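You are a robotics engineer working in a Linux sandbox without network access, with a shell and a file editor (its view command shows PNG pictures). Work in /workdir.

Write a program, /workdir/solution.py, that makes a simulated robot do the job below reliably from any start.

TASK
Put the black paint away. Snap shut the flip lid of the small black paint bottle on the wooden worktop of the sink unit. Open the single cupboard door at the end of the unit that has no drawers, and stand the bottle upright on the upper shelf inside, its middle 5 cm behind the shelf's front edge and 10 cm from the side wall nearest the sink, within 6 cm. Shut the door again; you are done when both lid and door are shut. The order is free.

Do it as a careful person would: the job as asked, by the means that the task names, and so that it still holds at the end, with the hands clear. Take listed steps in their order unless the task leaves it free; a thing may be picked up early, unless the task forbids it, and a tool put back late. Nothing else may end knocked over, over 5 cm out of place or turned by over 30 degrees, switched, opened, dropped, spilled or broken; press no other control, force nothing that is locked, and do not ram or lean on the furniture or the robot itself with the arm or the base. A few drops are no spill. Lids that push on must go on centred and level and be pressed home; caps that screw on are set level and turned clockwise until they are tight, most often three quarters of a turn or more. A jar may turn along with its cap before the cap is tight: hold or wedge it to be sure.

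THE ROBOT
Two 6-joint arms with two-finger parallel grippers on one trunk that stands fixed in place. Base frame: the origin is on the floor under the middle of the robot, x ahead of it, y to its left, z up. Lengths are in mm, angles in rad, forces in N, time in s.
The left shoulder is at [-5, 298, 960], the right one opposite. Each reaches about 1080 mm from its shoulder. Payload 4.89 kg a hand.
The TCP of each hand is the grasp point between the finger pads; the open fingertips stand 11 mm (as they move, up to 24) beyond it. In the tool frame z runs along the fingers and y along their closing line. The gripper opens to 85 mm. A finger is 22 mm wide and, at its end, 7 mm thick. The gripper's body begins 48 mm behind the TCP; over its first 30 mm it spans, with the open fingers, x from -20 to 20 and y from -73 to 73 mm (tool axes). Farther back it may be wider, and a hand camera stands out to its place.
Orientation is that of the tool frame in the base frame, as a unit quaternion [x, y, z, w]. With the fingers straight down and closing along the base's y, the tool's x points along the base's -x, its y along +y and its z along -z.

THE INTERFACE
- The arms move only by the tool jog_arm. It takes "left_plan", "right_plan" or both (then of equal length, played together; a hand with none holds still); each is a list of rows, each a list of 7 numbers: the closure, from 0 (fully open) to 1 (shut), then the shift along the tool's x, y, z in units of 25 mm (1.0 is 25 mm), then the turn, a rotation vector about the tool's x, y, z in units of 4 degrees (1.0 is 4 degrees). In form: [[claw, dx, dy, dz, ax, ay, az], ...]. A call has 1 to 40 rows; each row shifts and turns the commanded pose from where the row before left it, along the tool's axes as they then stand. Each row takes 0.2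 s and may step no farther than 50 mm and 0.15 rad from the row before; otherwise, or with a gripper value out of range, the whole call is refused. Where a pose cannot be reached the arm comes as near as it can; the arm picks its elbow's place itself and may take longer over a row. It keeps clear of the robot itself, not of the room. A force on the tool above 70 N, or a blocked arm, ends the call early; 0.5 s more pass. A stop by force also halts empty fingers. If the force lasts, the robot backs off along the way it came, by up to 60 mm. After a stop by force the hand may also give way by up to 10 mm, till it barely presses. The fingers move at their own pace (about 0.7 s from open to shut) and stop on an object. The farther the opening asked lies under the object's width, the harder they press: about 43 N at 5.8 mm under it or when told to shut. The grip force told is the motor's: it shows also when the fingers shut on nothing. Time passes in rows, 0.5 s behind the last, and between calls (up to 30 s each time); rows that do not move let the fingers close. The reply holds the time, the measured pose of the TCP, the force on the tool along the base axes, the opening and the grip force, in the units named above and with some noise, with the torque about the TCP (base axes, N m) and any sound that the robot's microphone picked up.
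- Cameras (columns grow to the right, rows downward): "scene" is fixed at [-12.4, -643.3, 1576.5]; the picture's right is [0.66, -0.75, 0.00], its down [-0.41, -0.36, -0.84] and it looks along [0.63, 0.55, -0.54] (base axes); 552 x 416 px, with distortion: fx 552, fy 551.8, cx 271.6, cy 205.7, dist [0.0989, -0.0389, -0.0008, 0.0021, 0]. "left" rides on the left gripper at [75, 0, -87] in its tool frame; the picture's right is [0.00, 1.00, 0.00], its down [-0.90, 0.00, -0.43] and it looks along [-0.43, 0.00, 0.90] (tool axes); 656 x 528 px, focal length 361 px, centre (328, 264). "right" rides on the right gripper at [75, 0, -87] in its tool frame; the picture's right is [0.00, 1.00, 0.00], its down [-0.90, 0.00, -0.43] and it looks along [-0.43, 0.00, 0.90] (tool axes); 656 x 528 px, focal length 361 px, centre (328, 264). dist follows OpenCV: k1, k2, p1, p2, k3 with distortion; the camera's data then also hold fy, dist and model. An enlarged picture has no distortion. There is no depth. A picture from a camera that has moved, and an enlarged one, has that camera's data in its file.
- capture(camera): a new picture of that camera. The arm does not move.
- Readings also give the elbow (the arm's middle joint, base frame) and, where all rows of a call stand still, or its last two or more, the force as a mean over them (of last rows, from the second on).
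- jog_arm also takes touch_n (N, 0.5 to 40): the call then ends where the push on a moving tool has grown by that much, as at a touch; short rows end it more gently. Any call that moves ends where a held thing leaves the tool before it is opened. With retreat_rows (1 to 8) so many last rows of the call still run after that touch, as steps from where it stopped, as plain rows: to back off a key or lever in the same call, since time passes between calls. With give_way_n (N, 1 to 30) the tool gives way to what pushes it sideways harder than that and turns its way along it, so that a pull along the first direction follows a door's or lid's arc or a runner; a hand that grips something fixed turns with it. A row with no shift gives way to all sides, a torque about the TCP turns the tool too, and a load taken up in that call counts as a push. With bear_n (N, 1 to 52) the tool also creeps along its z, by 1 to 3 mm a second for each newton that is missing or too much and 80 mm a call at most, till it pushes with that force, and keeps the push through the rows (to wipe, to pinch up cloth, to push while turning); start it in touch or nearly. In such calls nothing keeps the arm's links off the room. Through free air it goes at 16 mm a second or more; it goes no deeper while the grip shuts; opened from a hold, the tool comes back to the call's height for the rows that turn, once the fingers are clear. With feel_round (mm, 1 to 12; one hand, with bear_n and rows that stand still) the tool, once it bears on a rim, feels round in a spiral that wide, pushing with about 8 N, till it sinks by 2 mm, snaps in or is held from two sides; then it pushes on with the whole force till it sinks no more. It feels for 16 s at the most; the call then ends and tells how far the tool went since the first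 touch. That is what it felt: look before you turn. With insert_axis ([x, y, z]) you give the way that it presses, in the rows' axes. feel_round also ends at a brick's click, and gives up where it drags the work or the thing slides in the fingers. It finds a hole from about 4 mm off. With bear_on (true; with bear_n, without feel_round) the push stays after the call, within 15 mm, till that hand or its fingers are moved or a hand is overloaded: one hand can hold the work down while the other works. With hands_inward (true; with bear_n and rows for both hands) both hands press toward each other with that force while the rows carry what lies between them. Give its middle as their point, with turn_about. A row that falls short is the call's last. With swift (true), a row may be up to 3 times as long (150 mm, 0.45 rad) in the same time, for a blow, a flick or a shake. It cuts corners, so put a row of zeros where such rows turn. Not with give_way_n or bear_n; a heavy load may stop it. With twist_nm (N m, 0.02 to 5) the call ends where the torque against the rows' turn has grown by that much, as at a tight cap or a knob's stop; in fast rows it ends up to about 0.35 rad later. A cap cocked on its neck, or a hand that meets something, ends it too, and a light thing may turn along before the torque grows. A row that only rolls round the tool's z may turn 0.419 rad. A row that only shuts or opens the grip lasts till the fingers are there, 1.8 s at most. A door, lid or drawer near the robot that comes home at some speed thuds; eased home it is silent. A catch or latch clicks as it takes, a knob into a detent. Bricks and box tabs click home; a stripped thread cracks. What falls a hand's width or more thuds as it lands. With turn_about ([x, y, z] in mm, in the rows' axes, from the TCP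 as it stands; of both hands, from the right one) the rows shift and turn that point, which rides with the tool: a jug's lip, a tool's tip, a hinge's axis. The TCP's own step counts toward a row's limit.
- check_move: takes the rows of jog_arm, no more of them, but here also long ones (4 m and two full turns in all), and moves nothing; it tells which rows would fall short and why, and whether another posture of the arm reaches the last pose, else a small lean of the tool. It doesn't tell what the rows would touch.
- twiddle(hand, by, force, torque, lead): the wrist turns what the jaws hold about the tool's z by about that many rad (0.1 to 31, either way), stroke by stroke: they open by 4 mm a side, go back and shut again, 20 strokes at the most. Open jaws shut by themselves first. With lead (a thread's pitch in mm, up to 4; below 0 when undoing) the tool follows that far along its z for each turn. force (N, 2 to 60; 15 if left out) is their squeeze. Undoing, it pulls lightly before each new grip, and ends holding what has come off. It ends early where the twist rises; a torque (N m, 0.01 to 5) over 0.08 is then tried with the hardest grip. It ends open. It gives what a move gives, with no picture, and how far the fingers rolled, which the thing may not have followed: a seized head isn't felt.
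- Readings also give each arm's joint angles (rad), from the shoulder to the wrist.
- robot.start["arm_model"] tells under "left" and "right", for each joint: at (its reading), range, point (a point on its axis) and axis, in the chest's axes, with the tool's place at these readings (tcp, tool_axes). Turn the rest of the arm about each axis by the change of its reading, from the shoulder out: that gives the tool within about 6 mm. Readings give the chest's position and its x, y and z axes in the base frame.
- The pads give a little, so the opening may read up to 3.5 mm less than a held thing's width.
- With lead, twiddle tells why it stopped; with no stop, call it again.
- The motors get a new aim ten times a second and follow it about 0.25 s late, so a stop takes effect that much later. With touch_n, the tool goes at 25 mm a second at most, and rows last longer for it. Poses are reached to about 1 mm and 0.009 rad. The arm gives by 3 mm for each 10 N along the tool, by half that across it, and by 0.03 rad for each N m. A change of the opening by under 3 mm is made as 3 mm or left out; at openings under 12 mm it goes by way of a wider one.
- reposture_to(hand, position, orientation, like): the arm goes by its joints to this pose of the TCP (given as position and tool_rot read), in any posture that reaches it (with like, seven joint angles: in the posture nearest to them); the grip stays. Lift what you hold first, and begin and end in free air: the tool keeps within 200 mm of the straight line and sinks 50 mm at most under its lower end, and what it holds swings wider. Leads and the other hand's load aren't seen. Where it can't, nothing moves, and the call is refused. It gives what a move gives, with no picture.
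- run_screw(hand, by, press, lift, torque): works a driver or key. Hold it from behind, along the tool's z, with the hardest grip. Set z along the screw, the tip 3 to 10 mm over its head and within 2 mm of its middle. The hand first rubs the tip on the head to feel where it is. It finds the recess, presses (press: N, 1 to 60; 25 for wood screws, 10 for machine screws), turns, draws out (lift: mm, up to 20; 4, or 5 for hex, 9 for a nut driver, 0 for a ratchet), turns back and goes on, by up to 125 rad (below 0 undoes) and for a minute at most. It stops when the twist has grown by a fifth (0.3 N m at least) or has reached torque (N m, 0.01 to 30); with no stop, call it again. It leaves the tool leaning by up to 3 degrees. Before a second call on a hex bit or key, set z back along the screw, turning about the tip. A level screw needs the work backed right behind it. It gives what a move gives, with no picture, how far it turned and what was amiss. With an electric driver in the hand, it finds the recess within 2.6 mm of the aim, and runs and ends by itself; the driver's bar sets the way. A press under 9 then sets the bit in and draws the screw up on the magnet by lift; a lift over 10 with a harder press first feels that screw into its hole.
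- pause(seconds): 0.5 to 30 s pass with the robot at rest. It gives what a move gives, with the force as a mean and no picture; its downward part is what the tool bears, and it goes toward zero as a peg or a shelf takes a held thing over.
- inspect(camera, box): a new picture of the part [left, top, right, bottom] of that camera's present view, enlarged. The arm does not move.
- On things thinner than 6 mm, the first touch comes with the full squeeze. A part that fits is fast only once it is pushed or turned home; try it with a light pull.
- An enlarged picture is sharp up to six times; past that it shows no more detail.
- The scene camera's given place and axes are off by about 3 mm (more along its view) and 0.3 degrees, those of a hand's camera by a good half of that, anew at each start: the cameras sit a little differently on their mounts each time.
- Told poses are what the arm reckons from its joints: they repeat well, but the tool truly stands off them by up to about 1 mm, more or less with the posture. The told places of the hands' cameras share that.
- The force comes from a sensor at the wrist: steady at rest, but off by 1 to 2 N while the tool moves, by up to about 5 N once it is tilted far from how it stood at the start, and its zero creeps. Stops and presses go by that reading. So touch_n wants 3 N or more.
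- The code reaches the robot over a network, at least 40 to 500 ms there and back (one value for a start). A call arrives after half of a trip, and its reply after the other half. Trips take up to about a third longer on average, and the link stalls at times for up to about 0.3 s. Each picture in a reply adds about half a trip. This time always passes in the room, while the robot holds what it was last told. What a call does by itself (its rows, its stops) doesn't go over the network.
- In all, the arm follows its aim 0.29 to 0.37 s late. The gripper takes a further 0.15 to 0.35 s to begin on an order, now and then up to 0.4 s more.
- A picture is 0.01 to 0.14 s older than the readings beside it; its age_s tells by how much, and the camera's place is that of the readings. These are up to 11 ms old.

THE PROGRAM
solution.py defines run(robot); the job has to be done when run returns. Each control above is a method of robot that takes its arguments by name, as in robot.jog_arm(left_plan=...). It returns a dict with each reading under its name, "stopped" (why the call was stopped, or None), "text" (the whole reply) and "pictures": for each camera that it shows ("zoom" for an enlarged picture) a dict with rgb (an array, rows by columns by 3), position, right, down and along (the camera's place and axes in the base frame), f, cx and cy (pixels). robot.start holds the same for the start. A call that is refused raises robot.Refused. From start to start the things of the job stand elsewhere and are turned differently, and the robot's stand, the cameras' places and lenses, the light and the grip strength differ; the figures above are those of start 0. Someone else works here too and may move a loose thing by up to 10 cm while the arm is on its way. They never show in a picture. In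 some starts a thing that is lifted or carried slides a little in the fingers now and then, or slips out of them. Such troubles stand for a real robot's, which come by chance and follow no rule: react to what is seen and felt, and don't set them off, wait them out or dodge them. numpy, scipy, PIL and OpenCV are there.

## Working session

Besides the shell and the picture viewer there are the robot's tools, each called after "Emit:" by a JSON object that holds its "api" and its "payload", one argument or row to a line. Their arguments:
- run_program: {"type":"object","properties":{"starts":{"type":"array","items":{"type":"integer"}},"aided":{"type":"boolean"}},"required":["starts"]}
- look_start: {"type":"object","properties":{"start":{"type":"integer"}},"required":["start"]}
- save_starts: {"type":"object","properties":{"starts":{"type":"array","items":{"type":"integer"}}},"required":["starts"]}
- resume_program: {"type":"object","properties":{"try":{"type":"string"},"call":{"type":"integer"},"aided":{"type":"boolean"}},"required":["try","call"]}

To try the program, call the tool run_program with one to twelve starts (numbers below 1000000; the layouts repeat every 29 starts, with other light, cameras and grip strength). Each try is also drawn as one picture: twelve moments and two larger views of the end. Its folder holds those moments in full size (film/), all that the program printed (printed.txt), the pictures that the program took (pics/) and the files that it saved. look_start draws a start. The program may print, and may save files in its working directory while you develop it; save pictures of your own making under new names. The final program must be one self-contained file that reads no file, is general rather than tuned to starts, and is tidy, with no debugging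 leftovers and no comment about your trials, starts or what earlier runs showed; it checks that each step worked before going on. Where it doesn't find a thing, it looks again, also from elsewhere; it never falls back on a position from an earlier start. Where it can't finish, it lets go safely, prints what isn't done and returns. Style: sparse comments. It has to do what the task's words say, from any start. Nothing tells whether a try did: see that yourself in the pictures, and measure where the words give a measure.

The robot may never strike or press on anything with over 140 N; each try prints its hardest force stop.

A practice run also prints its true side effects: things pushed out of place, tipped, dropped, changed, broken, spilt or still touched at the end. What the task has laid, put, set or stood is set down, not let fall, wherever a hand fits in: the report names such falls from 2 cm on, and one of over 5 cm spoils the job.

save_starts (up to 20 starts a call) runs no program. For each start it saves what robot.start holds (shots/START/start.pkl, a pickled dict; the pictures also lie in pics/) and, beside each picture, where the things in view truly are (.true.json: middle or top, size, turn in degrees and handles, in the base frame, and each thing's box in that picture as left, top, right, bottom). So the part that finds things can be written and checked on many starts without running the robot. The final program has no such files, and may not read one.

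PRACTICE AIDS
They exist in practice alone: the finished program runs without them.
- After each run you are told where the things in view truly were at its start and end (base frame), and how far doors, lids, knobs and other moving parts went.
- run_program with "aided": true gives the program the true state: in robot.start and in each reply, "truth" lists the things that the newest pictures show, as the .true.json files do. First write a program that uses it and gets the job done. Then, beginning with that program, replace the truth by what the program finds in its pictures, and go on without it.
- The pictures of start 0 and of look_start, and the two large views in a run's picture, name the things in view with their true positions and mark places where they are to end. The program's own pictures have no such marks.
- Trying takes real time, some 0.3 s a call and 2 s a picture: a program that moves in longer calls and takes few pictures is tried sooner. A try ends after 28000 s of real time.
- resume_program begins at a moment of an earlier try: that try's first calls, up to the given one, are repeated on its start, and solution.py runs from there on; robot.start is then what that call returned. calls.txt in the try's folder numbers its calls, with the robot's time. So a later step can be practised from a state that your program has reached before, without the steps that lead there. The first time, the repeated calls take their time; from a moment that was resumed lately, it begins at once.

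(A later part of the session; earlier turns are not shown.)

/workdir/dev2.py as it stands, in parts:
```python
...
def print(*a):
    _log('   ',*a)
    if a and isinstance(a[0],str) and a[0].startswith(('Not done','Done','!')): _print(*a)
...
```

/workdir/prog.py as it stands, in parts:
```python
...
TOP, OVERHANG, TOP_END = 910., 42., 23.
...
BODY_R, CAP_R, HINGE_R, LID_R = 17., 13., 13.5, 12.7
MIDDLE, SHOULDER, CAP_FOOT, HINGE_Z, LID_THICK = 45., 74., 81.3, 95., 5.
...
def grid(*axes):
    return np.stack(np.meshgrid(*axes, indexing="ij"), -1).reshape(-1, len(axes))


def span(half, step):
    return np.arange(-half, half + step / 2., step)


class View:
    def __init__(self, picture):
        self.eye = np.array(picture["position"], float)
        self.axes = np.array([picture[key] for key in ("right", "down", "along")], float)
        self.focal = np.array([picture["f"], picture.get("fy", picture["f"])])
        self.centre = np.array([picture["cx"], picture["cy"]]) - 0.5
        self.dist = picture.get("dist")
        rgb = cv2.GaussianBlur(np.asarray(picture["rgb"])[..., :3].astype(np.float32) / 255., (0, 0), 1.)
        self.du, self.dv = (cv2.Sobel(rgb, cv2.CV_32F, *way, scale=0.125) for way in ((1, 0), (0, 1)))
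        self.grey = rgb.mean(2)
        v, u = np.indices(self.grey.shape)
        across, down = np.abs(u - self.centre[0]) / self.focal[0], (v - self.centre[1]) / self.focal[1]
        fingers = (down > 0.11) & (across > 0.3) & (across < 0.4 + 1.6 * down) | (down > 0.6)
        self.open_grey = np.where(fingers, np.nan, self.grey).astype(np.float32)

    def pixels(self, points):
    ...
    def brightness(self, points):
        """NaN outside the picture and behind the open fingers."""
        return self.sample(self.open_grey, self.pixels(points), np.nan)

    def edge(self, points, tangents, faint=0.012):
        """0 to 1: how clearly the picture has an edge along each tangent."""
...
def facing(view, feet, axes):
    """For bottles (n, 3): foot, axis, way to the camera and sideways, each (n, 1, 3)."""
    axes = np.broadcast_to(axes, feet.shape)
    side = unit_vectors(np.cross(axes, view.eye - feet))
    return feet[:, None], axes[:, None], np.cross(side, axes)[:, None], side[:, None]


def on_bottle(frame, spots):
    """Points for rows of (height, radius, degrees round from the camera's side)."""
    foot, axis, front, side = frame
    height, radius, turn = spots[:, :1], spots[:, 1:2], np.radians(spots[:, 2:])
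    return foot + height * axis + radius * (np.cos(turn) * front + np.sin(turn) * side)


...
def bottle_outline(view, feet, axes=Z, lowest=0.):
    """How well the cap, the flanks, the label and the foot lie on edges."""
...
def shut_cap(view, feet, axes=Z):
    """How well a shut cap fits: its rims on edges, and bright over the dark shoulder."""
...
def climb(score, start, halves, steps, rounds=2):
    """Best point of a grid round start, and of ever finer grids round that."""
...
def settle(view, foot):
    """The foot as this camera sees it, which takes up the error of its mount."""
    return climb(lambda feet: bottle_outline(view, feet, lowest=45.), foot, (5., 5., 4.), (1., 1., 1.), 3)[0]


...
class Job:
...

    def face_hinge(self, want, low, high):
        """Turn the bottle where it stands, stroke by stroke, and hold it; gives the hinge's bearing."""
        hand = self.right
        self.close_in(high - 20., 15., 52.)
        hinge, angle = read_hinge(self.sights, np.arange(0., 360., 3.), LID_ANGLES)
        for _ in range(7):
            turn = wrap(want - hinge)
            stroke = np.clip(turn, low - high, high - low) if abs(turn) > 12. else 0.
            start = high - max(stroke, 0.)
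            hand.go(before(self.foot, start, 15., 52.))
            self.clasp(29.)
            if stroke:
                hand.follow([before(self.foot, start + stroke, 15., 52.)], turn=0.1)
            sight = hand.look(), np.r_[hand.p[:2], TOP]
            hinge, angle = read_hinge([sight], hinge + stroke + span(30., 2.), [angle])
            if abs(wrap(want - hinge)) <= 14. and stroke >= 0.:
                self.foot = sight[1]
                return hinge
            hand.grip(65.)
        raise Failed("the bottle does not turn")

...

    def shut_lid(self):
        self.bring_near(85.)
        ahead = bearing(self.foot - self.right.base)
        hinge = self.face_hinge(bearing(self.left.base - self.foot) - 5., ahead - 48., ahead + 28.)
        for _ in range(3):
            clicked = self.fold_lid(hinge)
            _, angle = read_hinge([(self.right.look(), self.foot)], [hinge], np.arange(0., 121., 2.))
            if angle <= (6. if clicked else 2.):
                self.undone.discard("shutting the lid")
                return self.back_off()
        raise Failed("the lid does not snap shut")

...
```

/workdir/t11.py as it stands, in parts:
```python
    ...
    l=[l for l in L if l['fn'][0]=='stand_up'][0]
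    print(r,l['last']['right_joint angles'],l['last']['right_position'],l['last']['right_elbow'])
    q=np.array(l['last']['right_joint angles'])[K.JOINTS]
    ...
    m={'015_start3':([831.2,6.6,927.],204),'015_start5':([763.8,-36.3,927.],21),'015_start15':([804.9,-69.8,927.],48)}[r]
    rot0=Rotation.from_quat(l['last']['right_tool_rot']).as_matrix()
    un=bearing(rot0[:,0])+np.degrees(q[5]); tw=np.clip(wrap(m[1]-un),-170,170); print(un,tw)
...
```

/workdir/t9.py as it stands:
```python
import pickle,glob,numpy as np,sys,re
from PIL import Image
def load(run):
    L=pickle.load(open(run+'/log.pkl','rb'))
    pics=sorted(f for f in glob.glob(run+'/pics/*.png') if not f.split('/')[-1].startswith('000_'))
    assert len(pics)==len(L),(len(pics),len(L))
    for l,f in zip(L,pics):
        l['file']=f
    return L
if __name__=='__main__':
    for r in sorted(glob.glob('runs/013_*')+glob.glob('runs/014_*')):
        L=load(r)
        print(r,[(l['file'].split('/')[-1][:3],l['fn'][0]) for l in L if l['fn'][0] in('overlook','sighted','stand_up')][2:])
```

View /tmp/m.png

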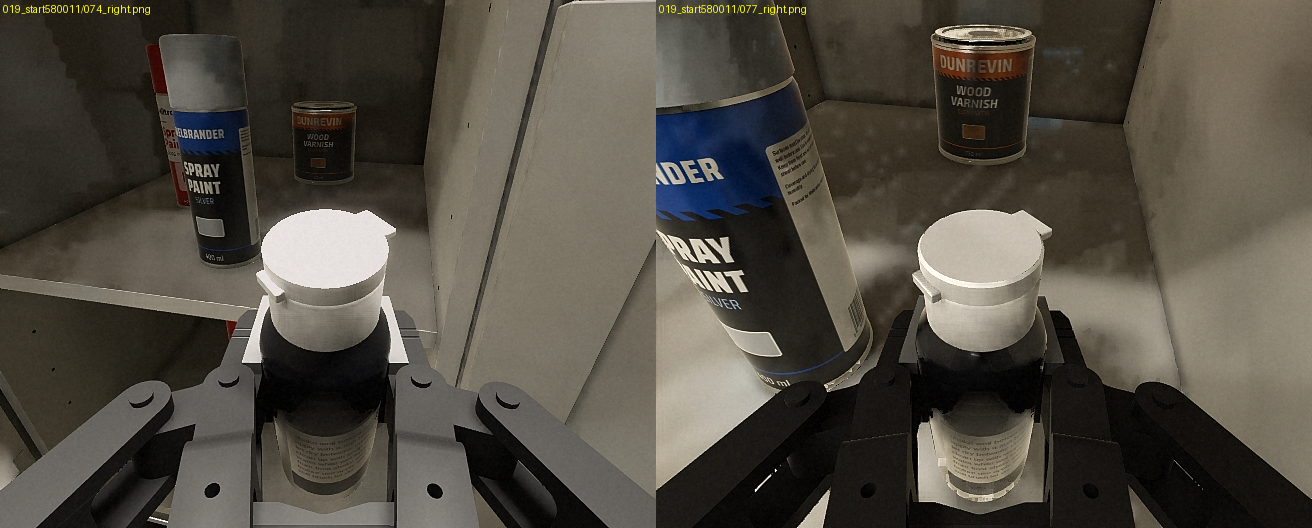

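```bash
cd /workdir && cat > t15.py <<'E'
import t9,prog,numpy as np,cv2,sys,glob
from prog import *
from PIL import Image
from scipy.spatial.transform import Rotation as R
def get(l):
    rgb=np.array(Image.open(l['file']).convert('RGB'))
    v=View(dict(l['pic'],rgb=rgb))
    p=np.array(l['last']['right_position']); rot=R.from_quat(l['last']['right_tool_rot']).as_matrix()
    return rgb,v,p,rot
def poses(p,rot,trials):
    # lean relative to the tool
    held,lean,forward,sideways=trials.T[:,:,None]
    axes=np.cos(np.radians(lean))*rot[:,0]+np.sin(np.radians(lean))*rot[:,2]
    out=np.cos(np.radians(lean))*rot[:,2]-np.sin(np.radians(lean))*rot[:,0]
    return p+forward*out+sideways*rot[:,1]-held*axes,axes
def draw(rgb,v,foot,axis,col):
    fr=facing(v,foot[None],axis[None])
    for h,r,half in ((100,LID_R,180),(95,CAP_R,80),(CAP_FOOT,CAP_R,80),(52,17,70),(20,17,70),(0.8,16.5,70)):
        pts=v.pixels(on_bottle(fr,grid([h],[r],span(half,5.))))[0]
        for q in pts: cv2.circle(rgb,tuple(int(round(x*2)) for x in q),1,col,-1)
if __name__=='__main__':
    ims=[]
    for run in sys.argv[1:]:
      for l in t9.load(run):
        if l['fn'][0]!='shelve': continue
        rgb,v,p,rot=get(l)
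        T=grid(np.arange(30,92,2.),span(45,3.),span(15,3.),span(3,1.5))
        f,a=poses(p,rot,T)
        s=np.hstack([bottle_outline(v,f[i:i+20000],a[i:i+20000])+0.5*shut_cap(v,f[i:i+20000],a[i:i+20000]) for i in range(0,len(T),20000)])
        big=cv2.resize(rgb,None,fx=2,fy=2)
        for k,col in enumerate(((255,0,0),(0,255,0),(0,128,255))):
            g=T[np.argmax(s)]
            def fit(t):
                f,a=poses(p,rot,t); return bottle_outline(v,f,a)+0.5*shut_cap(v,f,a)
            b,sc=climb(fit,g,(3,3,3,1.5),(1,1.5,1.5,.75),2)
            f1,a1=poses(p,rot,b[None])
            print(l['file'],b,round(sc,3),bottle_outline(v,f1,a1),shut_cap(v,f1,a1))
            if k<2: draw(big,v,f1[0],a1[0],col)
            s[(np.abs(T-g)[:,:2]<[8,10]).all(1)]=0
        ims.append(big[150:,400:912])
    Image.fromarray(np.hstack(ims)).save('/tmp/m.png')
E
time python t15.py runs/019_start580011 runs/019_start2912
```

```text
runs/019_start580011/pics/074_right.png [ 48.5   -15.75   -6.     -0.375] 0.931 [0.34888747] [1.1642914]
runs/019_start580011/pics/074_right.png [72.    10.5    3.    -0.375] 0.694 [0.20686737] [0.97342134]
runs/019_start580011/pics/074_right.png [58.5  -7.5  -3.75  0.  ] 0.697 [0.23461714] [0.92563367]
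runs/019_start580011/pics/077_right.png [ 48.    -15.75   -6.75   -0.375] 0.91 [0.3786917] [1.0619082]
runs/019_start580011/pics/077_right.png [70.5    6.     2.25  -0.375] 0.718 [0.2518605] [0.93135643]
runs/019_start580011/pics/077_right.png [62.5   -4.5   -2.25  -0.375] 0.668 [0.26119506] [0.8129347]
runs/019_start2912/pics/089_right.png [40.5   -3.     0.     0.375] 1.027 [0.4832404] [1.0871255]
runs/019_start2912/pics/089_right.png [42.5    1.5   -0.75   0.375] 0.888 [0.43192932] [0.912624]
runs/019_start2912/pics/089_right.png [52.   18.75 17.25 -0.75] 0.685 [0.24232085] [0.88566846]
runs/019_start2912/pics/092_right.png [40.    -5.25   1.5    1.125] 0.831 [0.34280723] [0.9767841]
runs/019_start2912/pics/092_right.png [42.5   1.5  -0.75  0.75] 0.752 [0.37120104] [0.7619617]
runs/019_start2912/pics/092_right.png [46.5 13.5 -6.   0. ] 0.601 [0.19401817] [0.81420195]
real	0m9.578s
user	0m8.716s
sys	0m0.829s
```

View /tmp/m.png

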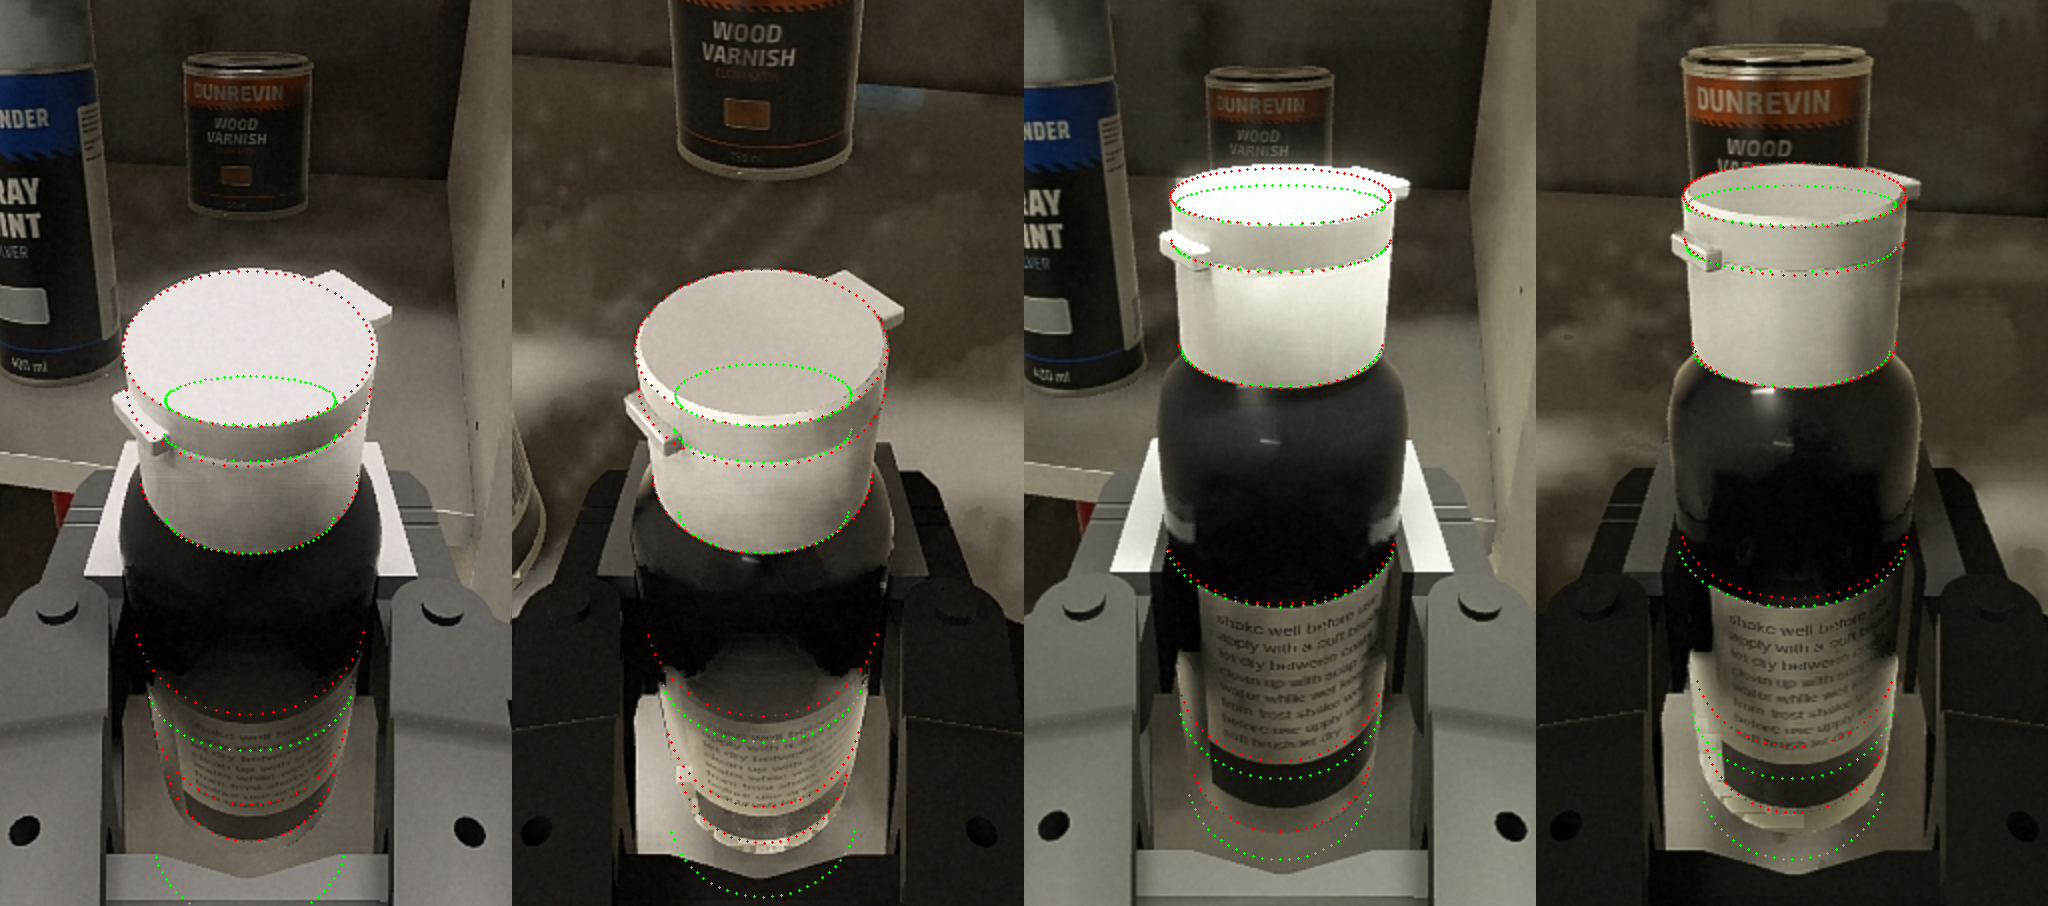

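```bash
cd /workdir && cat > t16.py <<'E'
import t9,prog,numpy as np,cv2,sys,glob,pickle
from prog import *
from t15 import get
import matplotlib; matplotlib.use('Agg')
import matplotlib.pyplot as plt
H=np.arange(-6,104,0.5)
out={17:[],13:[]}
for run in sorted(glob.glob('runs/018_*')+glob.glob('runs/019_*')):
    for l in t9.load(run):
        if l['fn'][0]!='shut_lid': continue
        rgb,v,p,rot=get(l)
        foot=settle(v,np.r_[p[:2],TOP])
        print(run,(foot-np.r_[p[:2],TOP]).round(1))
        fr=_,axis,front,side=facing(v,foot[None],Z)
        for r in out:
            e=[]
            for h in H:
                spots=grid([h],[r],span(40,10.)); turn=np.radians(spots[:,2:])
                e.append(v.edge(on_bottle(fr,spots),np.cos(turn)*side-np.sin(turn)*front,0.04).mean())
            out[r].append(e)
fig,ax=plt.subplots(2,1,figsize=(16,9))
for a,r in zip(ax,out):
    a.plot(H,np.array(out[r]).T,lw=.4); a.plot(H,np.mean(out[r],0),'k',lw=2); a.set_xticks(np.arange(-5,105,5)); a.grid()
plt.savefig('/tmp/m.png')
E
python t16.py 2>&1 | tail -30
```

```text
Traceback (most recent call last):
  File "/workdir/t16.py", line 4, in <module>
    import matplotlib; matplotlib.use('Agg')
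    ^^^^^^^^^^^^^^^^^
ModuleNotFoundError: No module named 'matplotlib'
```

```bash
cd /workdir && sed -i '/matplotlib/d;/^fig,ax/,$d' t16.py && cat >> t16.py <<'E'
for r in out:
    m=np.mean(out[r],0)
    print(r,[(H[i],round(m[i],2)) for i in range(1,len(H)-1) if m[i]>m[i-1] and m[i]>=m[i+1] and m[i]>0.12])
E
python t16.py 2>&1 | tail -30 | sed 's/np.float64//g;s/np.float32//g'
```

```text
runs/018_start87 [ 0.8  2.  -1.2]
runs/018_start88 [-0.5  2.5 -0.2]
runs/018_start89 [-0.5  0.5 -0.8]
runs/018_start90 [-0.2  0.5 -1.2]
runs/018_start91 [0.5 0.8 0.8]
runs/018_start92 [ 1.   2.5 -2.8]
runs/018_start93 [ 0.2 -2.5 -0.5]
runs/018_start94 [-0.2 -2.5  1.8]
runs/018_start95 [-0.2 -0.2 -1. ]
runs/018_start96 [ 1.5  3.2 -3. ]
runs/018_start97 [-1.  -0.2 -3. ]
runs/018_start98 [-0.5  1.  -0.8]
runs/019_start290004 [-2.  -2.2  0.2]
runs/019_start290008 [1.2 0.2 0.5]
runs/019_start290008 [1.2 0.2 0.5]
runs/019_start290008 [1.2 0.2 0.8]
runs/019_start2912 [-1.8 -1.8  2. ]
runs/019_start2913 [-1.5  1.2 -0.8]
runs/019_start2914 [ 3.8  0.8 -2. ]
runs/019_start2915 [-0.2  1.  -1. ]
runs/019_start2916 [ 2.2  3.8 -3. ]
runs/019_start2917 [-1.2 -1.8 -1. ]
runs/019_start2918 [1.2 0.8 0. ]
runs/019_start2919 [ 0.   0.8 -2.2]
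runs/019_start580011 [-2.2 -1.2  1. ]
runs/019_start870003 [-0.2  0.2 -1.2]
17 [((1.0), (0.19)), ((8.5), (0.43)), ((19.0), (0.53)), ((51.0), (0.48)), ((87.0), (0.31)), ((100.0), (0.26))]
13 [((-3.5), (0.31)), ((7.5), (0.41)), ((43.0), (0.37)), ((81.5), (0.65)), ((95.5), (0.61)), ((100.0), (0.65))]
```

```bash
cd /workdir && nproc && cat > t17.py <<'E'
import t9,prog,numpy as np,cv2,sys,glob,pickle,time
from prog import *
from t15 import get
from multiprocessing import Pool
def cap_fit(view, feet, axes, shut):
    frame = _, axis, front, side = facing(view, feet, axes)
    spots = np.vstack([grid([HINGE_Z + LID_THICK*shut], [LID_R], np.arange(0., 360., 12.)),
                       grid([HINGE_Z], [CAP_R], span(60., 12.))])
    turn = np.radians(spots[:, 2:])
    rims = view.edge(on_bottle(frame, spots), np.cos(turn) * side - np.sin(turn) * front).mean(1)
    over, under = (view.brightness(on_bottle(frame, grid([CAP_FOOT + h], [CAP_R], span(40., 20.)))) for h in (2., -2.))
    return rims + np.nan_to_num((over - under) / (over + under + 0.1)).mean(1)
def rh(view,p,rot,shut,lowest=10.,K=6):
    def fit(trials):
        held, lean, forward, sideways = trials.T[:, :, None]
        axes = np.cos(np.radians(lean)) * rot[:, 0] + np.sin(np.radians(lean)) * rot[:, 2]
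        feet = p + forward * rot[:, 2] + sideways * rot[:, 1] - held * axes
        return bottle_outline(view, feet, axes, lowest) + 0.5 * cap_fit(view, feet, axes,shut)
    T=grid(np.arange(32.,90.,2.),span(45.,3.),span(15.,3.),span(1.5,1.5))
    s=fit(T); res=[]
    for _ in range(K):
        g=T[np.argmax(s)]
        res.append(climb(fit,g,(3.,4.5,3.,1.5),(1.,1.5,1.,.75),2))
        s[(np.abs(T-g)[:,:2]<[5,7]).all(1)]=0
    return sorted(res,key=lambda r:-r[1])
def job(l):
    cv2.setNumThreads(1)
    rgb,v,p,rot=get(l); t=time.process_time()
    shut=l['fn'][0]!='face_hinge'
    r=rh(v,p,rot,shut)
    return dict(file=l['file'],fn=l['fn'][0],pitch=np.degrees(np.arcsin(-rot[2,2])),z=p[2],res=r,t=time.process_time()-t)
if __name__=='__main__':
    J=[]
    for run in sorted(glob.glob('runs/0*')):
        if int(run[5:8])<8: continue
        try: L=t9.load(run)
        except Exception as e: continue
        J+=[l for l in L if l['fn'][0]=='shelve' or (int(run[5:8])>=18 and l['fn'][0] in('face_hinge','shut_lid'))]
    print(len(J))
    with Pool(8) as P: out=P.map(job,J)
    pickle.dump(out,open('/tmp/rh.pkl','wb'))
    for o in out:
        b,s=o['res'][0]
        alt=[(r[0][:2].round().tolist(),round(r[1],2)) for r in o['res'][1:] if (np.abs(r[0]-b)[:2]>[6,8]).any()][:1]
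        print(o['file'][5:-10].replace('/pics',''),o['fn'],f"held {b[0]:.0f} lean {b[1]+o['pitch']:.0f} (tool {b[1]:.0f}) f {b[2]:.0f} s {b[3]:.1f} sc {s:.2f}",alt,f"{o['t']:.1f}")
E
time python t17.py > /tmp/rh.txt; head -1 /tmp/rh.txt; grep shelve /tmp/rh.txt | awk '{print}' | cut -c1-120
```

```text
2
253
008_start29/071 shelve held 44 lean 0 (tool -3) f 4 s 1.9 sc 1.11 [([49.0, 15.0], 0.79)] 1.4
008_start29/073 shelve held 44 lean -1 (tool -4) f 4 s 1.1 sc 0.93 [([52.0, 8.0], 0.71)] 1.2
008_start29/078 shelve held 64 lean 30 (tool 27) f 18 s -1.1 sc 0.39 [([56.0, 30.0], 0.39)] 1.3
008_start31/080 shelve held 41 lean -0 (tool -3) f -0 s -0.8 sc 1.08 [([48.0, 10.0], 0.78)] 1.3
008_start31/083 shelve held 42 lean 0 (tool -3) f 0 s -0.8 sc 0.92 [([47.0, 6.0], 0.69)] 1.2
008_start31/088 shelve held 56 lean 32 (tool 29) f 0 s -0.8 sc 0.40 [([53.0, 17.0], 0.38)] 1.2
008_start35/087 shelve held 42 lean -1 (tool -4) f 0 s 3.8 sc 1.05 [([48.0, 14.0], 0.81)] 1.2
008_start35/089 shelve held 42 lean 3 (tool 0) f -5 s 3.8 sc 0.69 [([50.0, 8.0], 0.65)] 1.2
008_start35/094 shelve held 60 lean 30 (tool 27) f 8 s -1.5 sc 0.40 [([82.0, 28.0], 0.38)] 1.4
008_start42/071 shelve held 68 lean 0 (tool -3) f 2 s -1.1 sc 1.09 [([74.0, 2.0], 0.89)] 1.2
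008_start42/074 shelve held 68 lean -0 (tool -3) f 2 s -1.5 sc 0.96 [([76.0, 8.0], 0.73)] 1.4
008_start42/080 shelve held 44 lean 47 (tool 44) f 13 s -0.8 sc 0.40 [([74.0, 37.0], 0.39)] 1.3
009_start30/067 shelve held 42 lean -0 (tool -3) f 2 s -1.9 sc 1.12 [([47.0, 9.0], 0.78)] 1.3
009_start30/069 shelve held 42 lean -1 (tool -4) f 2 s -2.2 sc 0.88 [([44.0, -14.0], 0.64)] 1.2
009_start30/075 shelve held 62 lean 30 (tool 26) f 16 s 2.2 sc 0.46 [([65.0, 48.0], 0.41)] 1.2
009_start32/069 shelve held 42 lean -1 (tool -4) f -2 s -0.4 sc 1.07 [([38.0, -12.0], 0.78)] 1.2
009_start32/072 shelve held 42 lean -2 (tool -4) f -2 s -0.4 sc 0.90 [([50.0, 9.0], 0.7)] 1.4
009_start32/077 shelve held 68 lean 47 (tool 44) f 17 s -1.9 sc 0.39 [([54.0, 32.0], 0.39)] 1.3
009_start33/078 shelve held 42 lean -0 (tool -3) f 2 s 3.0 sc 1.11 [([48.0, 14.0], 0.77)] 1.3
009_start33/080 shelve held 43 lean 0 (tool -3) f 3 s 3.4 sc 0.93 [([51.0, 11.0], 0.66)] 1.3
009_start33/085 shelve held 56 lean 20 (tool 17) f 4 s -3.0 sc 0.42 [([60.0, 28.0], 0.41)] 1.3
009_start34/068 shelve held 42 lean -1 (tool -4) f 2 s 0.8 sc 1.08 [([47.0, 14.0], 0.79)] 1.2
009_start34/070 shelve held 42 lean 0 (tool -3) f 2 s 0.4 sc 0.90 [([50.0, 5.0], 0.67)] 1.2
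009_start34/075 shelve held 66 lean 51 (tool 48) f 15 s 3.8 sc 0.40 [([58.0, 28.0], 0.38)] 1.2
009_start36/070 shelve held 52 lean -11 (tool -14) f -8 s 0.8 sc 1.01 [([62.0, -7.0], 0.73)] 1.4
009_start36/073 shelve held 54 lean -12 (tool -15) f -10 s 0.4 sc 0.93 [([61.0, -11.0], 0.75)] 1.3
009_start36/078 shelve held 35 lean 29 (tool 26) f 10 s 0.8 sc 0.45 [([35.0, 40.0], 0.42)] 1.3
009_start37/093 shelve held 43 lean -1 (tool -4) f 4 s -0.4 sc 1.03 [([48.0, 6.0], 0.83)] 1.3
009_start37/096 shelve held 44 lean -1 (tool -4) f 5 s -0.4 sc 0.94 [([51.0, 8.0], 0.7)] 1.3
009_start37/101 shelve held 78 lean 37 (tool 34) f -10 s -2.2 sc 0.47 [([60.0, 28.0], 0.44)] 1.2
009_start38/077 shelve held 40 lean -0 (tool -3) f -0 s 1.1 sc 1.09 [([46.0, 14.0], 0.79)] 1.2
009_start38/079 shelve held 40 lean -1 (tool -4) f 0 s 1.5 sc 0.91 [([48.0, 8.0], 0.71)] 1.2
009_start38/084 shelve held 86 lean 39 (tool 36) f 3 s -3.8 sc 0.44 [([80.0, 38.0], 0.41)] 1.5
009_start39/078 shelve held 44 lean -0 (tool -3) f 4 s -0.4 sc 1.09 [([40.0, -13.0], 0.78)] 1.2
009_start39/080 shelve held 44 lean -0 (tool -4) f 4 s -0.8 sc 0.94 [([42.0, -16.0], 0.7)] 1.3
009_start39/085 shelve held 83 lean 37 (tool 34) f -4 s -3.0 sc 0.47 [([74.0, 33.0], 0.47)] 1.2
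009_start40/069 shelve held 46 lean -1 (tool -4) f -2 s -0.4 sc 1.10 [([51.0, 6.0], 0.8)] 1.2
009_start40/071 shelve held 46 lean -2 (tool -5) f -2 s -0.8 sc 0.96 [([58.0, 10.0], 0.73)] 1.2
009_start40/076 shelve held 63 lean 33 (tool 30) f 9 s 3.0 sc 0.45 [([78.0, 32.0], 0.44)] 1.2
009_start41/084 shelve held 41 lean -1 (tool -4) f 1 s -3.4 sc 1.07 [([46.0, 11.0], 0.77)] 1.2
009_start41/086 shelve held 40 lean 1 (tool -2) f -3 s -2.2 sc 0.74 [([48.0, 7.0], 0.66)] 1.4
009_start41/091 shelve held 60 lean 29 (tool 26) f 12 s 0.8 sc 0.46 [([60.0, 17.0], 0.42)] 1.2
009_start43/068 shelve held 42 lean 0 (tool -3) f -2 s -1.1 sc 1.08 [([44.0, 6.0], 0.83)] 1.3
009_start43/070 shelve held 42 lean -4 (tool -7) f 2 s -0.8 sc 0.78 [([44.0, 2.0], 0.76)] 1.2
009_start43/075 shelve held 63 lean 20 (tool 17) f 19 s 2.2 sc 0.46 [([64.0, 26.0], 0.45)] 1.2
009_start44/087 shelve held 44 lean -2 (tool -4) f -6 s -1.1 sc 1.11 [([50.0, 9.0], 0.78)] 1.2
009_start44/090 shelve held 44 lean -1 (tool -4) f -7 s -0.8 sc 0.93 [([56.0, 10.0], 0.71)] 1.2
009_start44/095 shelve held 68 lean 30 (tool 27) f 19 s 2.6 sc 0.51 [([62.0, 18.0], 0.47)] 1.2
010_start45/069 shelve held 42 lean 0 (tool -3) f 0 s -0.8 sc 1.09 [([47.0, 14.0], 0.75)] 1.4
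010_start45/071 shelve held 42 lean -0 (tool -3) f -0 s -1.1 sc 0.92 [([46.0, 14.0], 0.64)] 1.2
010_start46/077 shelve held 44 lean -0 (tool -3) f 2 s -1.1 sc 1.10 [([50.0, 15.0], 0.77)] 1.3
010_start46/079 shelve held 44 lean -0 (tool -3) f 2 s -1.1 sc 0.95 [([46.0, 6.0], 0.7)] 1.2
010_start47/073 shelve held 42 lean -1 (tool -4) f 0 s 0.8 sc 1.07 [([48.0, 14.0], 0.76)] 1.2
010_start47/075 shelve held 42 lean 0 (tool -3) f 0 s 1.1 sc 0.91 [([43.0, -13.0], 0.68)] 1.2
010_start48/079 shelve held 42 lean 0 (tool -3) f -1 s -0.8 sc 1.10 [([46.0, 14.0], 0.77)] 1.2
010_start48/081 shelve held 42 lean -1 (tool -4) f -0 s -0.4 sc 0.85 [([48.0, 14.0], 0.64)] 1.2
010_start58/073 shelve held 44 lean 0 (tool -3) f 3 s 1.5 sc 1.07 [([49.0, 15.0], 0.76)] 1.4
010_start58/075 shelve held 43 lean -1 (tool -4) f 2 s 1.9 sc 0.92 [([53.0, 7.0], 0.64)] 1.3
010_start59/072 shelve held 42 lean -0 (tool -3) f 3 s 0.0 sc 1.13 [([50.0, 10.0], 0.8)] 1.3
010_start59/074 shelve held 42 lean 1 (tool -2) f 2 s -0.4 sc 0.91 [([48.0, 10.0], 0.71)] 1.2
010_start60/091 shelve held 42 lean 1 (tool -2) f 2 s -1.1 sc 1.13 [([48.0, 14.0], 0.79)] 1.2
010_start60/094 shelve held 43 lean 1 (tool -2) f 2 s -1.5 sc 0.89 [([46.0, 7.0], 0.72)] 1.2
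010_start61/072 shelve held 42 lean -1 (tool -4) f 0 s 0.4 sc 1.10 [([47.0, 14.0], 0.78)] 1.2
010_start61/074 shelve held 42 lean -1 (tool -4) f 1 s 0.4 sc 0.89 [([42.0, -12.0], 0.68)] 1.2
010_start62/085 shelve held 44 lean -0 (tool -3) f 4 s 0.0 sc 1.12 [([50.0, 15.0], 0.79)] 1.2
010_start62/089 shelve held 44 lean -0 (tool -3) f 4 s -0.4 sc 0.90 [([48.0, 5.0], 0.72)] 1.3
010_start63/073 shelve held 42 lean 0 (tool -3) f 1 s 0.0 sc 1.10 [([47.0, 14.0], 0.79)] 1.3
010_start63/075 shelve held 42 lean -0 (tool -3) f 0 s -0.4 sc 0.93 [([38.0, -11.0], 0.67)] 1.3
010_start64/096 shelve held 42 lean -0 (tool -3) f -2 s 2.2 sc 1.07 [([46.0, 14.0], 0.77)] 1.3
010_start64/098 shelve held 42 lean 3 (tool 0) f -4 s 2.2 sc 0.81 [([45.0, 16.0], 0.65)] 1.3
010_start65/072 shelve held 41 lean 0 (tool -3) f -4 s -2.2 sc 1.11 [([46.0, 15.0], 0.78)] 1.4
010_start65/074 shelve held 40 lean -0 (tool -3) f -4 s -2.2 sc 0.90 [([41.0, -11.0], 0.66)] 1.3
011_start0/096 shelve held 46 lean -1 (tool -4) f -2 s -1.9 sc 1.12 [([60.0, 13.0], 0.73)] 1.2
011_start0/099 shelve held 48 lean -2 (tool -5) f -4 s -1.9 sc 0.96 [([53.0, 3.0], 0.78)] 1.3
011_start11/091 shelve held 42 lean -0 (tool -3) f -0 s -2.2 sc 1.09 [([46.0, 16.0], 0.75)] 1.3
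011_start11/093 shelve held 42 lean -1 (tool -4) f -0 s -2.2 sc 0.94 [([47.0, 11.0], 0.72)] 1.3
011_start12/107 shelve held 42 lean -0 (tool -3) f 1 s 0.0 sc 1.13 [([48.0, 14.0], 0.79)] 1.3
011_start12/110 shelve held 42 lean -0 (tool -3) f 2 s 0.0 sc 0.99 [([50.0, 9.0], 0.72)] 1.3
011_start15/112 shelve held 40 lean 0 (tool -3) f -3 s 1.1 sc 1.08 [([44.0, 13.0], 0.82)] 1.4
011_start15/115 shelve held 39 lean -1 (tool -4) f -4 s 0.8 sc 0.95 [([48.0, 7.0], 0.65)] 1.3
011_start16/102 shelve held 42 lean -1 (tool -4) f -0 s -1.9 sc 1.05 [([47.0, 14.0], 0.77)] 1.2
011_start16/105 shelve held 42 lean -1 (tool -4) f 0 s -2.2 sc 0.84 [([46.0, 6.0], 0.65)] 1.3
011_start2/111 shelve held 42 lean 0 (tool -3) f 2 s -0.4 sc 1.09 [([48.0, 14.0], 0.77)] 1.3
011_start2/114 shelve held 42 lean -1 (tool -4) f 2 s -0.4 sc 0.89 [([48.0, 10.0], 0.67)] 1.3
011_start3/112 shelve held 41 lean 0 (tool -3) f -2 s -0.4 sc 1.10 [([46.0, 14.0], 0.77)] 1.3
011_start3/115 shelve held 40 lean 0 (tool -3) f -3 s -0.4 sc 0.89 [([45.0, 11.0], 0.69)] 1.3
011_start5/107 shelve held 43 lean 0 (tool -3) f 2 s 1.1 sc 1.11 [([46.0, 6.0], 0.84)] 1.4
011_start5/110 shelve held 44 lean -0 (tool -3) f 2 s 0.8 sc 0.91 [([54.0, 8.0], 0.63)] 1.3
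013_start0/086 shelve held 45 lean -1 (tool -4) f -2 s -1.9 sc 1.09 [([40.0, -13.0], 0.75)] 1.2
013_start0/089 shelve held 46 lean -2 (tool -4) f -1 s -1.5 sc 0.88 [([56.0, 11.0], 0.73)] 1.3
013_start12/105 shelve held 42 lean 0 (tool -3) f 2 s 0.0 sc 1.14 [([48.0, 14.0], 0.77)] 1.3
013_start12/108 shelve held 43 lean 1 (tool -2) f 2 s 0.4 sc 0.92 [([44.0, 6.0], 0.73)] 1.3
014_start16/102 shelve held 42 lean 0 (tool -3) f 0 s -1.9 sc 1.04 [([46.0, 6.0], 0.81)] 1.3
014_start16/104 shelve held 42 lean -1 (tool -4) f -1 s -2.2 sc 0.83 [([48.0, 11.0], 0.64)] 1.3
014_start2/116 shelve held 42 lean -0 (tool -3) f 2 s -0.8 sc 1.11 [([41.0, -14.0], 0.76)] 1.5
014_start2/118 shelve held 42 lean 0 (tool -3) f 2 s -0.4 sc 0.96 [([48.0, 10.0], 0.7)] 1.3
015_start0/091 shelve held 42 lean 0 (tool -3) f 1 s -1.9 sc 1.08 [([50.0, 10.0], 0.76)] 1.2
015_start0/093 shelve held 42 lean 0 (tool -3) f 1 s -1.5 sc 0.89 [([50.0, 8.0], 0.69)] 1.3
015_start11/101 shelve held 42 lean -1 (tool -4) f 2 s -2.6 sc 1.13 [([47.0, 15.0], 0.74)] 1.3
015_start11/103 shelve held 42 lean 0 (tool -3) f 2 s -2.2 sc 0.94 [([48.0, 11.0], 0.73)] 1.3
015_start16/097 shelve held 42 lean -1 (tool -4) f 0 s -1.9 sc 1.09 [([47.0, 14.0], 0.79)] 1.3
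015_start16/101 shelve held 42 lean -1 (tool -4) f 0 s -1.9 sc 0.84 [([50.0, 11.0], 0.62)] 1.3
015_start2/086 shelve held 42 lean -0 (tool -3) f 3 s -0.4 sc 1.12 [([48.0, 14.0], 0.78)] 1.5
015_start2/088 shelve held 42 lean -1 (tool -4) f 2 s -0.8 sc 0.88 [([47.0, 6.0], 0.69)] 1.3
017_start0/114 shelve held 40 lean -0 (tool -3) f 1 s -1.9 sc 1.07 [([46.0, 13.0], 0.73)] 1.2
017_start0/116 shelve held 41 lean -1 (tool -4) f 2 s -1.5 sc 0.95 [([44.0, 4.0], 0.69)] 1.3
017_start11/107 shelve held 42 lean 0 (tool -3) f 0 s -2.6 sc 1.10 [([47.0, 14.0], 0.76)] 1.3
017_start11/110 shelve held 42 lean -0 (tool -3) f 0 s -2.2 sc 0.94 [([44.0, 6.0], 0.7)] 1.3
017_start12/114 shelve held 42 lean 0 (tool -3) f 1 s 0.4 sc 1.16 [([50.0, 10.0], 0.76)] 1.3
017_start12/116 shelve held 43 lean -0 (tool -3) f 0 s 0.4 sc 1.00 [([43.0, -11.0], 0.75)] 1.3
017_start15/124 shelve held 40 lean -2 (tool -5) f -2 s 0.8 sc 1.04 [([58.0, 17.0], 0.81)] 1.4
017_start15/127 shelve held 40 lean -0 (tool -3) f -4 s 1.1 sc 0.98 [([46.0, 8.0], 0.73)] 1.3
017_start16/110 shelve held 42 lean -0 (tool -3) f 0 s -1.9 sc 1.04 [([37.0, -16.0], 0.72)] 1.3
017_start16/112 shelve held 42 lean -0 (tool -3) f 0 s -1.9 sc 0.88 [([40.0, -15.0], 0.62)] 1.3
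017_start2/113 shelve held 43 lean -1 (tool -4) f 2 s -0.8 sc 1.11 [([46.0, 6.0], 0.8)] 1.3
017_start2/115 shelve held 43 lean -2 (tool -5) f 3 s -0.4 sc 0.89 [([51.0, 9.0], 0.67)] 1.3
017_start3/108 shelve held 40 lean 0 (tool -3) f -2 s -0.8 sc 1.09 [([37.0, -11.0], 0.78)] 1.3
017_start3/111 shelve held 40 lean 0 (tool -3) f -3 s -0.4 sc 0.88 [([45.0, 10.0], 0.69)] 1.3
017_start5/115 shelve held 42 lean -0 (tool -3) f 2 s 0.8 sc 1.10 [([46.0, 6.0], 0.83)] 1.4
017_start5/117 shelve held 42 lean 0 (tool -3) f 2 s 0.8 sc 0.96 [([48.0, 9.0], 0.67)] 1.3
018_start87/077 shelve held 42 lean -1 (tool -4) f 2 s 0.0 sc 1.11 [([48.0, 13.0], 0.77)] 1.3
018_start87/080 shelve held 42 lean -1 (tool -4) f 1 s -0.4 sc 0.88 [([47.0, 11.0], 0.65)] 1.3
018_start88/073 shelve held 42 lean -0 (tool -3) f 2 s -2.6 sc 1.12 [([46.0, 6.0], 0.84)] 1.3
018_start88/075 shelve held 42 lean -1 (tool -4) f 3 s -2.2 sc 0.87 [([48.0, 8.0], 0.69)] 1.3
018_start89/085 shelve held 43 lean -0 (tool -3) f 3 s -0.8 sc 1.09 [([49.0, 14.0], 0.77)] 1.4
018_start89/088 shelve held 43 lean 0 (tool -3) f 3 s -0.8 sc 0.89 [([52.0, 6.0], 0.62)] 1.4
018_start90/075 shelve held 43 lean -0 (tool -3) f 2 s 0.0 sc 1.11 [([48.0, 14.0], 0.81)] 1.4
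018_start90/077 shelve held 42 lean -1 (tool -4) f 2 s -0.4 sc 0.93 [([48.0, 11.0], 0.69)] 1.3
018_start91/089 shelve held 42 lean -0 (tool -3) f -3 s -0.4 sc 1.09 [([46.0, 14.0], 0.8)] 1.3
018_start91/091 shelve held 40 lean 0 (tool -3) f -2 s -0.4 sc 0.87 [([48.0, 8.0], 0.67)] 1.4
018_start92/075 shelve held 44 lean -0 (tool -3) f 4 s -0.8 sc 1.16 [([56.0, 8.0], 0.77)] 1.3
018_start92/077 shelve held 44 lean -1 (tool -4) f 4 s -0.8 sc 0.93 [([52.0, 10.0], 0.69)] 1.4
018_start93/094 shelve held 43 lean 1 (tool -2) f 2 s 2.2 sc 1.09 [([40.0, -10.0], 0.86)] 1.4
018_start93/097 shelve held 42 lean 0 (tool -3) f 1 s 2.2 sc 0.85 [([52.0, 7.0], 0.62)] 1.4
018_start94/074 shelve held 40 lean -0 (tool -4) f -2 s 1.1 sc 1.08 [([46.0, 14.0], 0.8)] 1.4
018_start94/076 shelve held 41 lean -1 (tool -4) f -1 s 1.1 sc 0.89 [([45.0, 9.0], 0.65)] 1.3
018_start95/104 shelve held 44 lean 1 (tool -2) f 2 s 0.0 sc 1.08 [([46.0, 6.0], 0.84)] 1.3
018_start95/107 shelve held 42 lean 0 (tool -3) f 2 s -0.4 sc 0.83 [([50.0, 9.0], 0.64)] 1.4
018_start96/078 shelve held 44 lean -0 (tool -3) f 5 s -0.8 sc 1.09 [([49.0, 14.0], 0.8)] 1.4
018_start96/081 shelve held 44 lean -0 (tool -3) f 4 s -0.8 sc 0.96 [([46.0, 14.0], 0.66)] 1.4
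018_start97/077 shelve held 51 lean -2 (tool -5) f 2 s -0.8 sc 1.13 [([57.0, 6.0], 0.8)] 1.4
018_start97/079 shelve held 51 lean -2 (tool -5) f 1 s -0.8 sc 0.89 [([56.0, 3.0], 0.79)] 1.4
018_start98/073 shelve held 50 lean -3 (tool -6) f -1 s -1.9 sc 1.08 [([56.0, 3.0], 0.82)] 1.3
018_start98/076 shelve held 50 lean -3 (tool -6) f -0 s -1.9 sc 1.03 [([67.0, 14.0], 0.74)] 1.4
019_start290004/089 shelve held 42 lean -0 (tool -3) f -0 s -0.4 sc 1.08 [([48.0, 14.0], 0.8)] 1.3
019_start290004/091 shelve held 42 lean 0 (tool -3) f 0 s -0.4 sc 0.87 [([47.0, 10.0], 0.67)] 1.4
019_start290008/118 shelve held 40 lean -1 (tool -4) f -4 s 1.1 sc 1.07 [([36.0, -12.0], 0.81)] 1.4
019_start290008/120 shelve held 40 lean -1 (tool -4) f -5 s 1.1 sc 0.92 [([46.0, 11.0], 0.66)] 1.4
019_start2912/089 shelve held 40 lean -0 (tool -3) f 0 s 0.4 sc 1.08 [([44.0, 6.0], 0.83)] 1.4
019_start2912/092 shelve held 40 lean -1 (tool -4) f 0 s 1.1 sc 0.88 [([40.0, -13.0], 0.62)] 1.4
019_start2913/076 shelve held 42 lean 0 (tool -3) f 0 s -1.9 sc 1.11 [([46.0, 14.0], 0.8)] 1.6
019_start2913/079 shelve held 42 lean -0 (tool -3) f 0 s -1.9 sc 0.90 [([45.0, 16.0], 0.61)] 1.4
019_start2914/088 shelve held 42 lean -0 (tool -3) f 2 s 2.2 sc 1.13 [([48.0, 11.0], 0.78)] 1.4
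019_start2914/090 shelve held 42 lean -0 (tool -3) f 2 s 1.5 sc 0.95 [([42.0, -11.0], 0.67)] 1.4
019_start2915/097 shelve held 42 lean -1 (tool -4) f 2 s 0.0 sc 1.06 [([48.0, 14.0], 0.79)] 1.4
019_start2915/099 shelve held 42 lean -1 (tool -4) f 1 s 0.0 sc 0.89 [([52.0, 8.0], 0.63)] 1.4
019_start2916/068 shelve held 43 lean 0 (tool -3) f 3 s -1.9 sc 1.12 [([40.0, -11.0], 0.79)] 1.4
019_start2916/071 shelve held 44 lean -0 (tool -3) f 4 s -1.9 sc 0.87 [([48.0, 10.0], 0.65)] 1.5
019_start2917/085 shelve held 42 lean -0 (tool -3) f 4 s 0.4 sc 1.07 [([36.0, -14.0], 0.74)] 1.4
019_start2917/087 shelve held 42 lean -1 (tool -4) f 3 s 0.4 sc 0.90 [([48.0, 11.0], 0.71)] 1.4
019_start2918/076 shelve held 42 lean 0 (tool -3) f 1 s 0.4 sc 1.09 [([46.0, 6.0], 0.81)] 1.4
019_start2918/078 shelve held 42 lean -0 (tool -3) f 1 s 0.4 sc 0.91 [([52.0, 8.0], 0.65)] 1.4
019_start2919/084 shelve held 44 lean -0 (tool -3) f 4 s -0.4 sc 1.12 [([48.0, 14.0], 0.77)] 1.6
019_start2919/086 shelve held 43 lean -1 (tool -4) f 4 s 0.0 sc 0.94 [([46.0, 4.0], 0.75)] 1.3
019_start580011/074 shelve held 50 lean -12 (tool -15) f -8 s -0.4 sc 0.98 [([47.0, -26.0], 0.77)] 1.3
019_start580011/077 shelve held 50 lean -0 (tool -15) f -8 s -0.4 sc 0.92 [([70.0, 4.0], 0.75)] 1.4
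019_start870003/072 shelve held 45 lean -1 (tool -4) f -2 s 0.0 sc 1.12 [([40.0, -13.0], 0.76)] 1.3
019_start870003/074 shelve held 46 lean -1 (tool -4) f -2 s -0.4 sc 0.97 [([58.0, 12.0], 0.72)] 1.4
real	3m0.064s
user	5m14.646s
sys	0m27.267s
```

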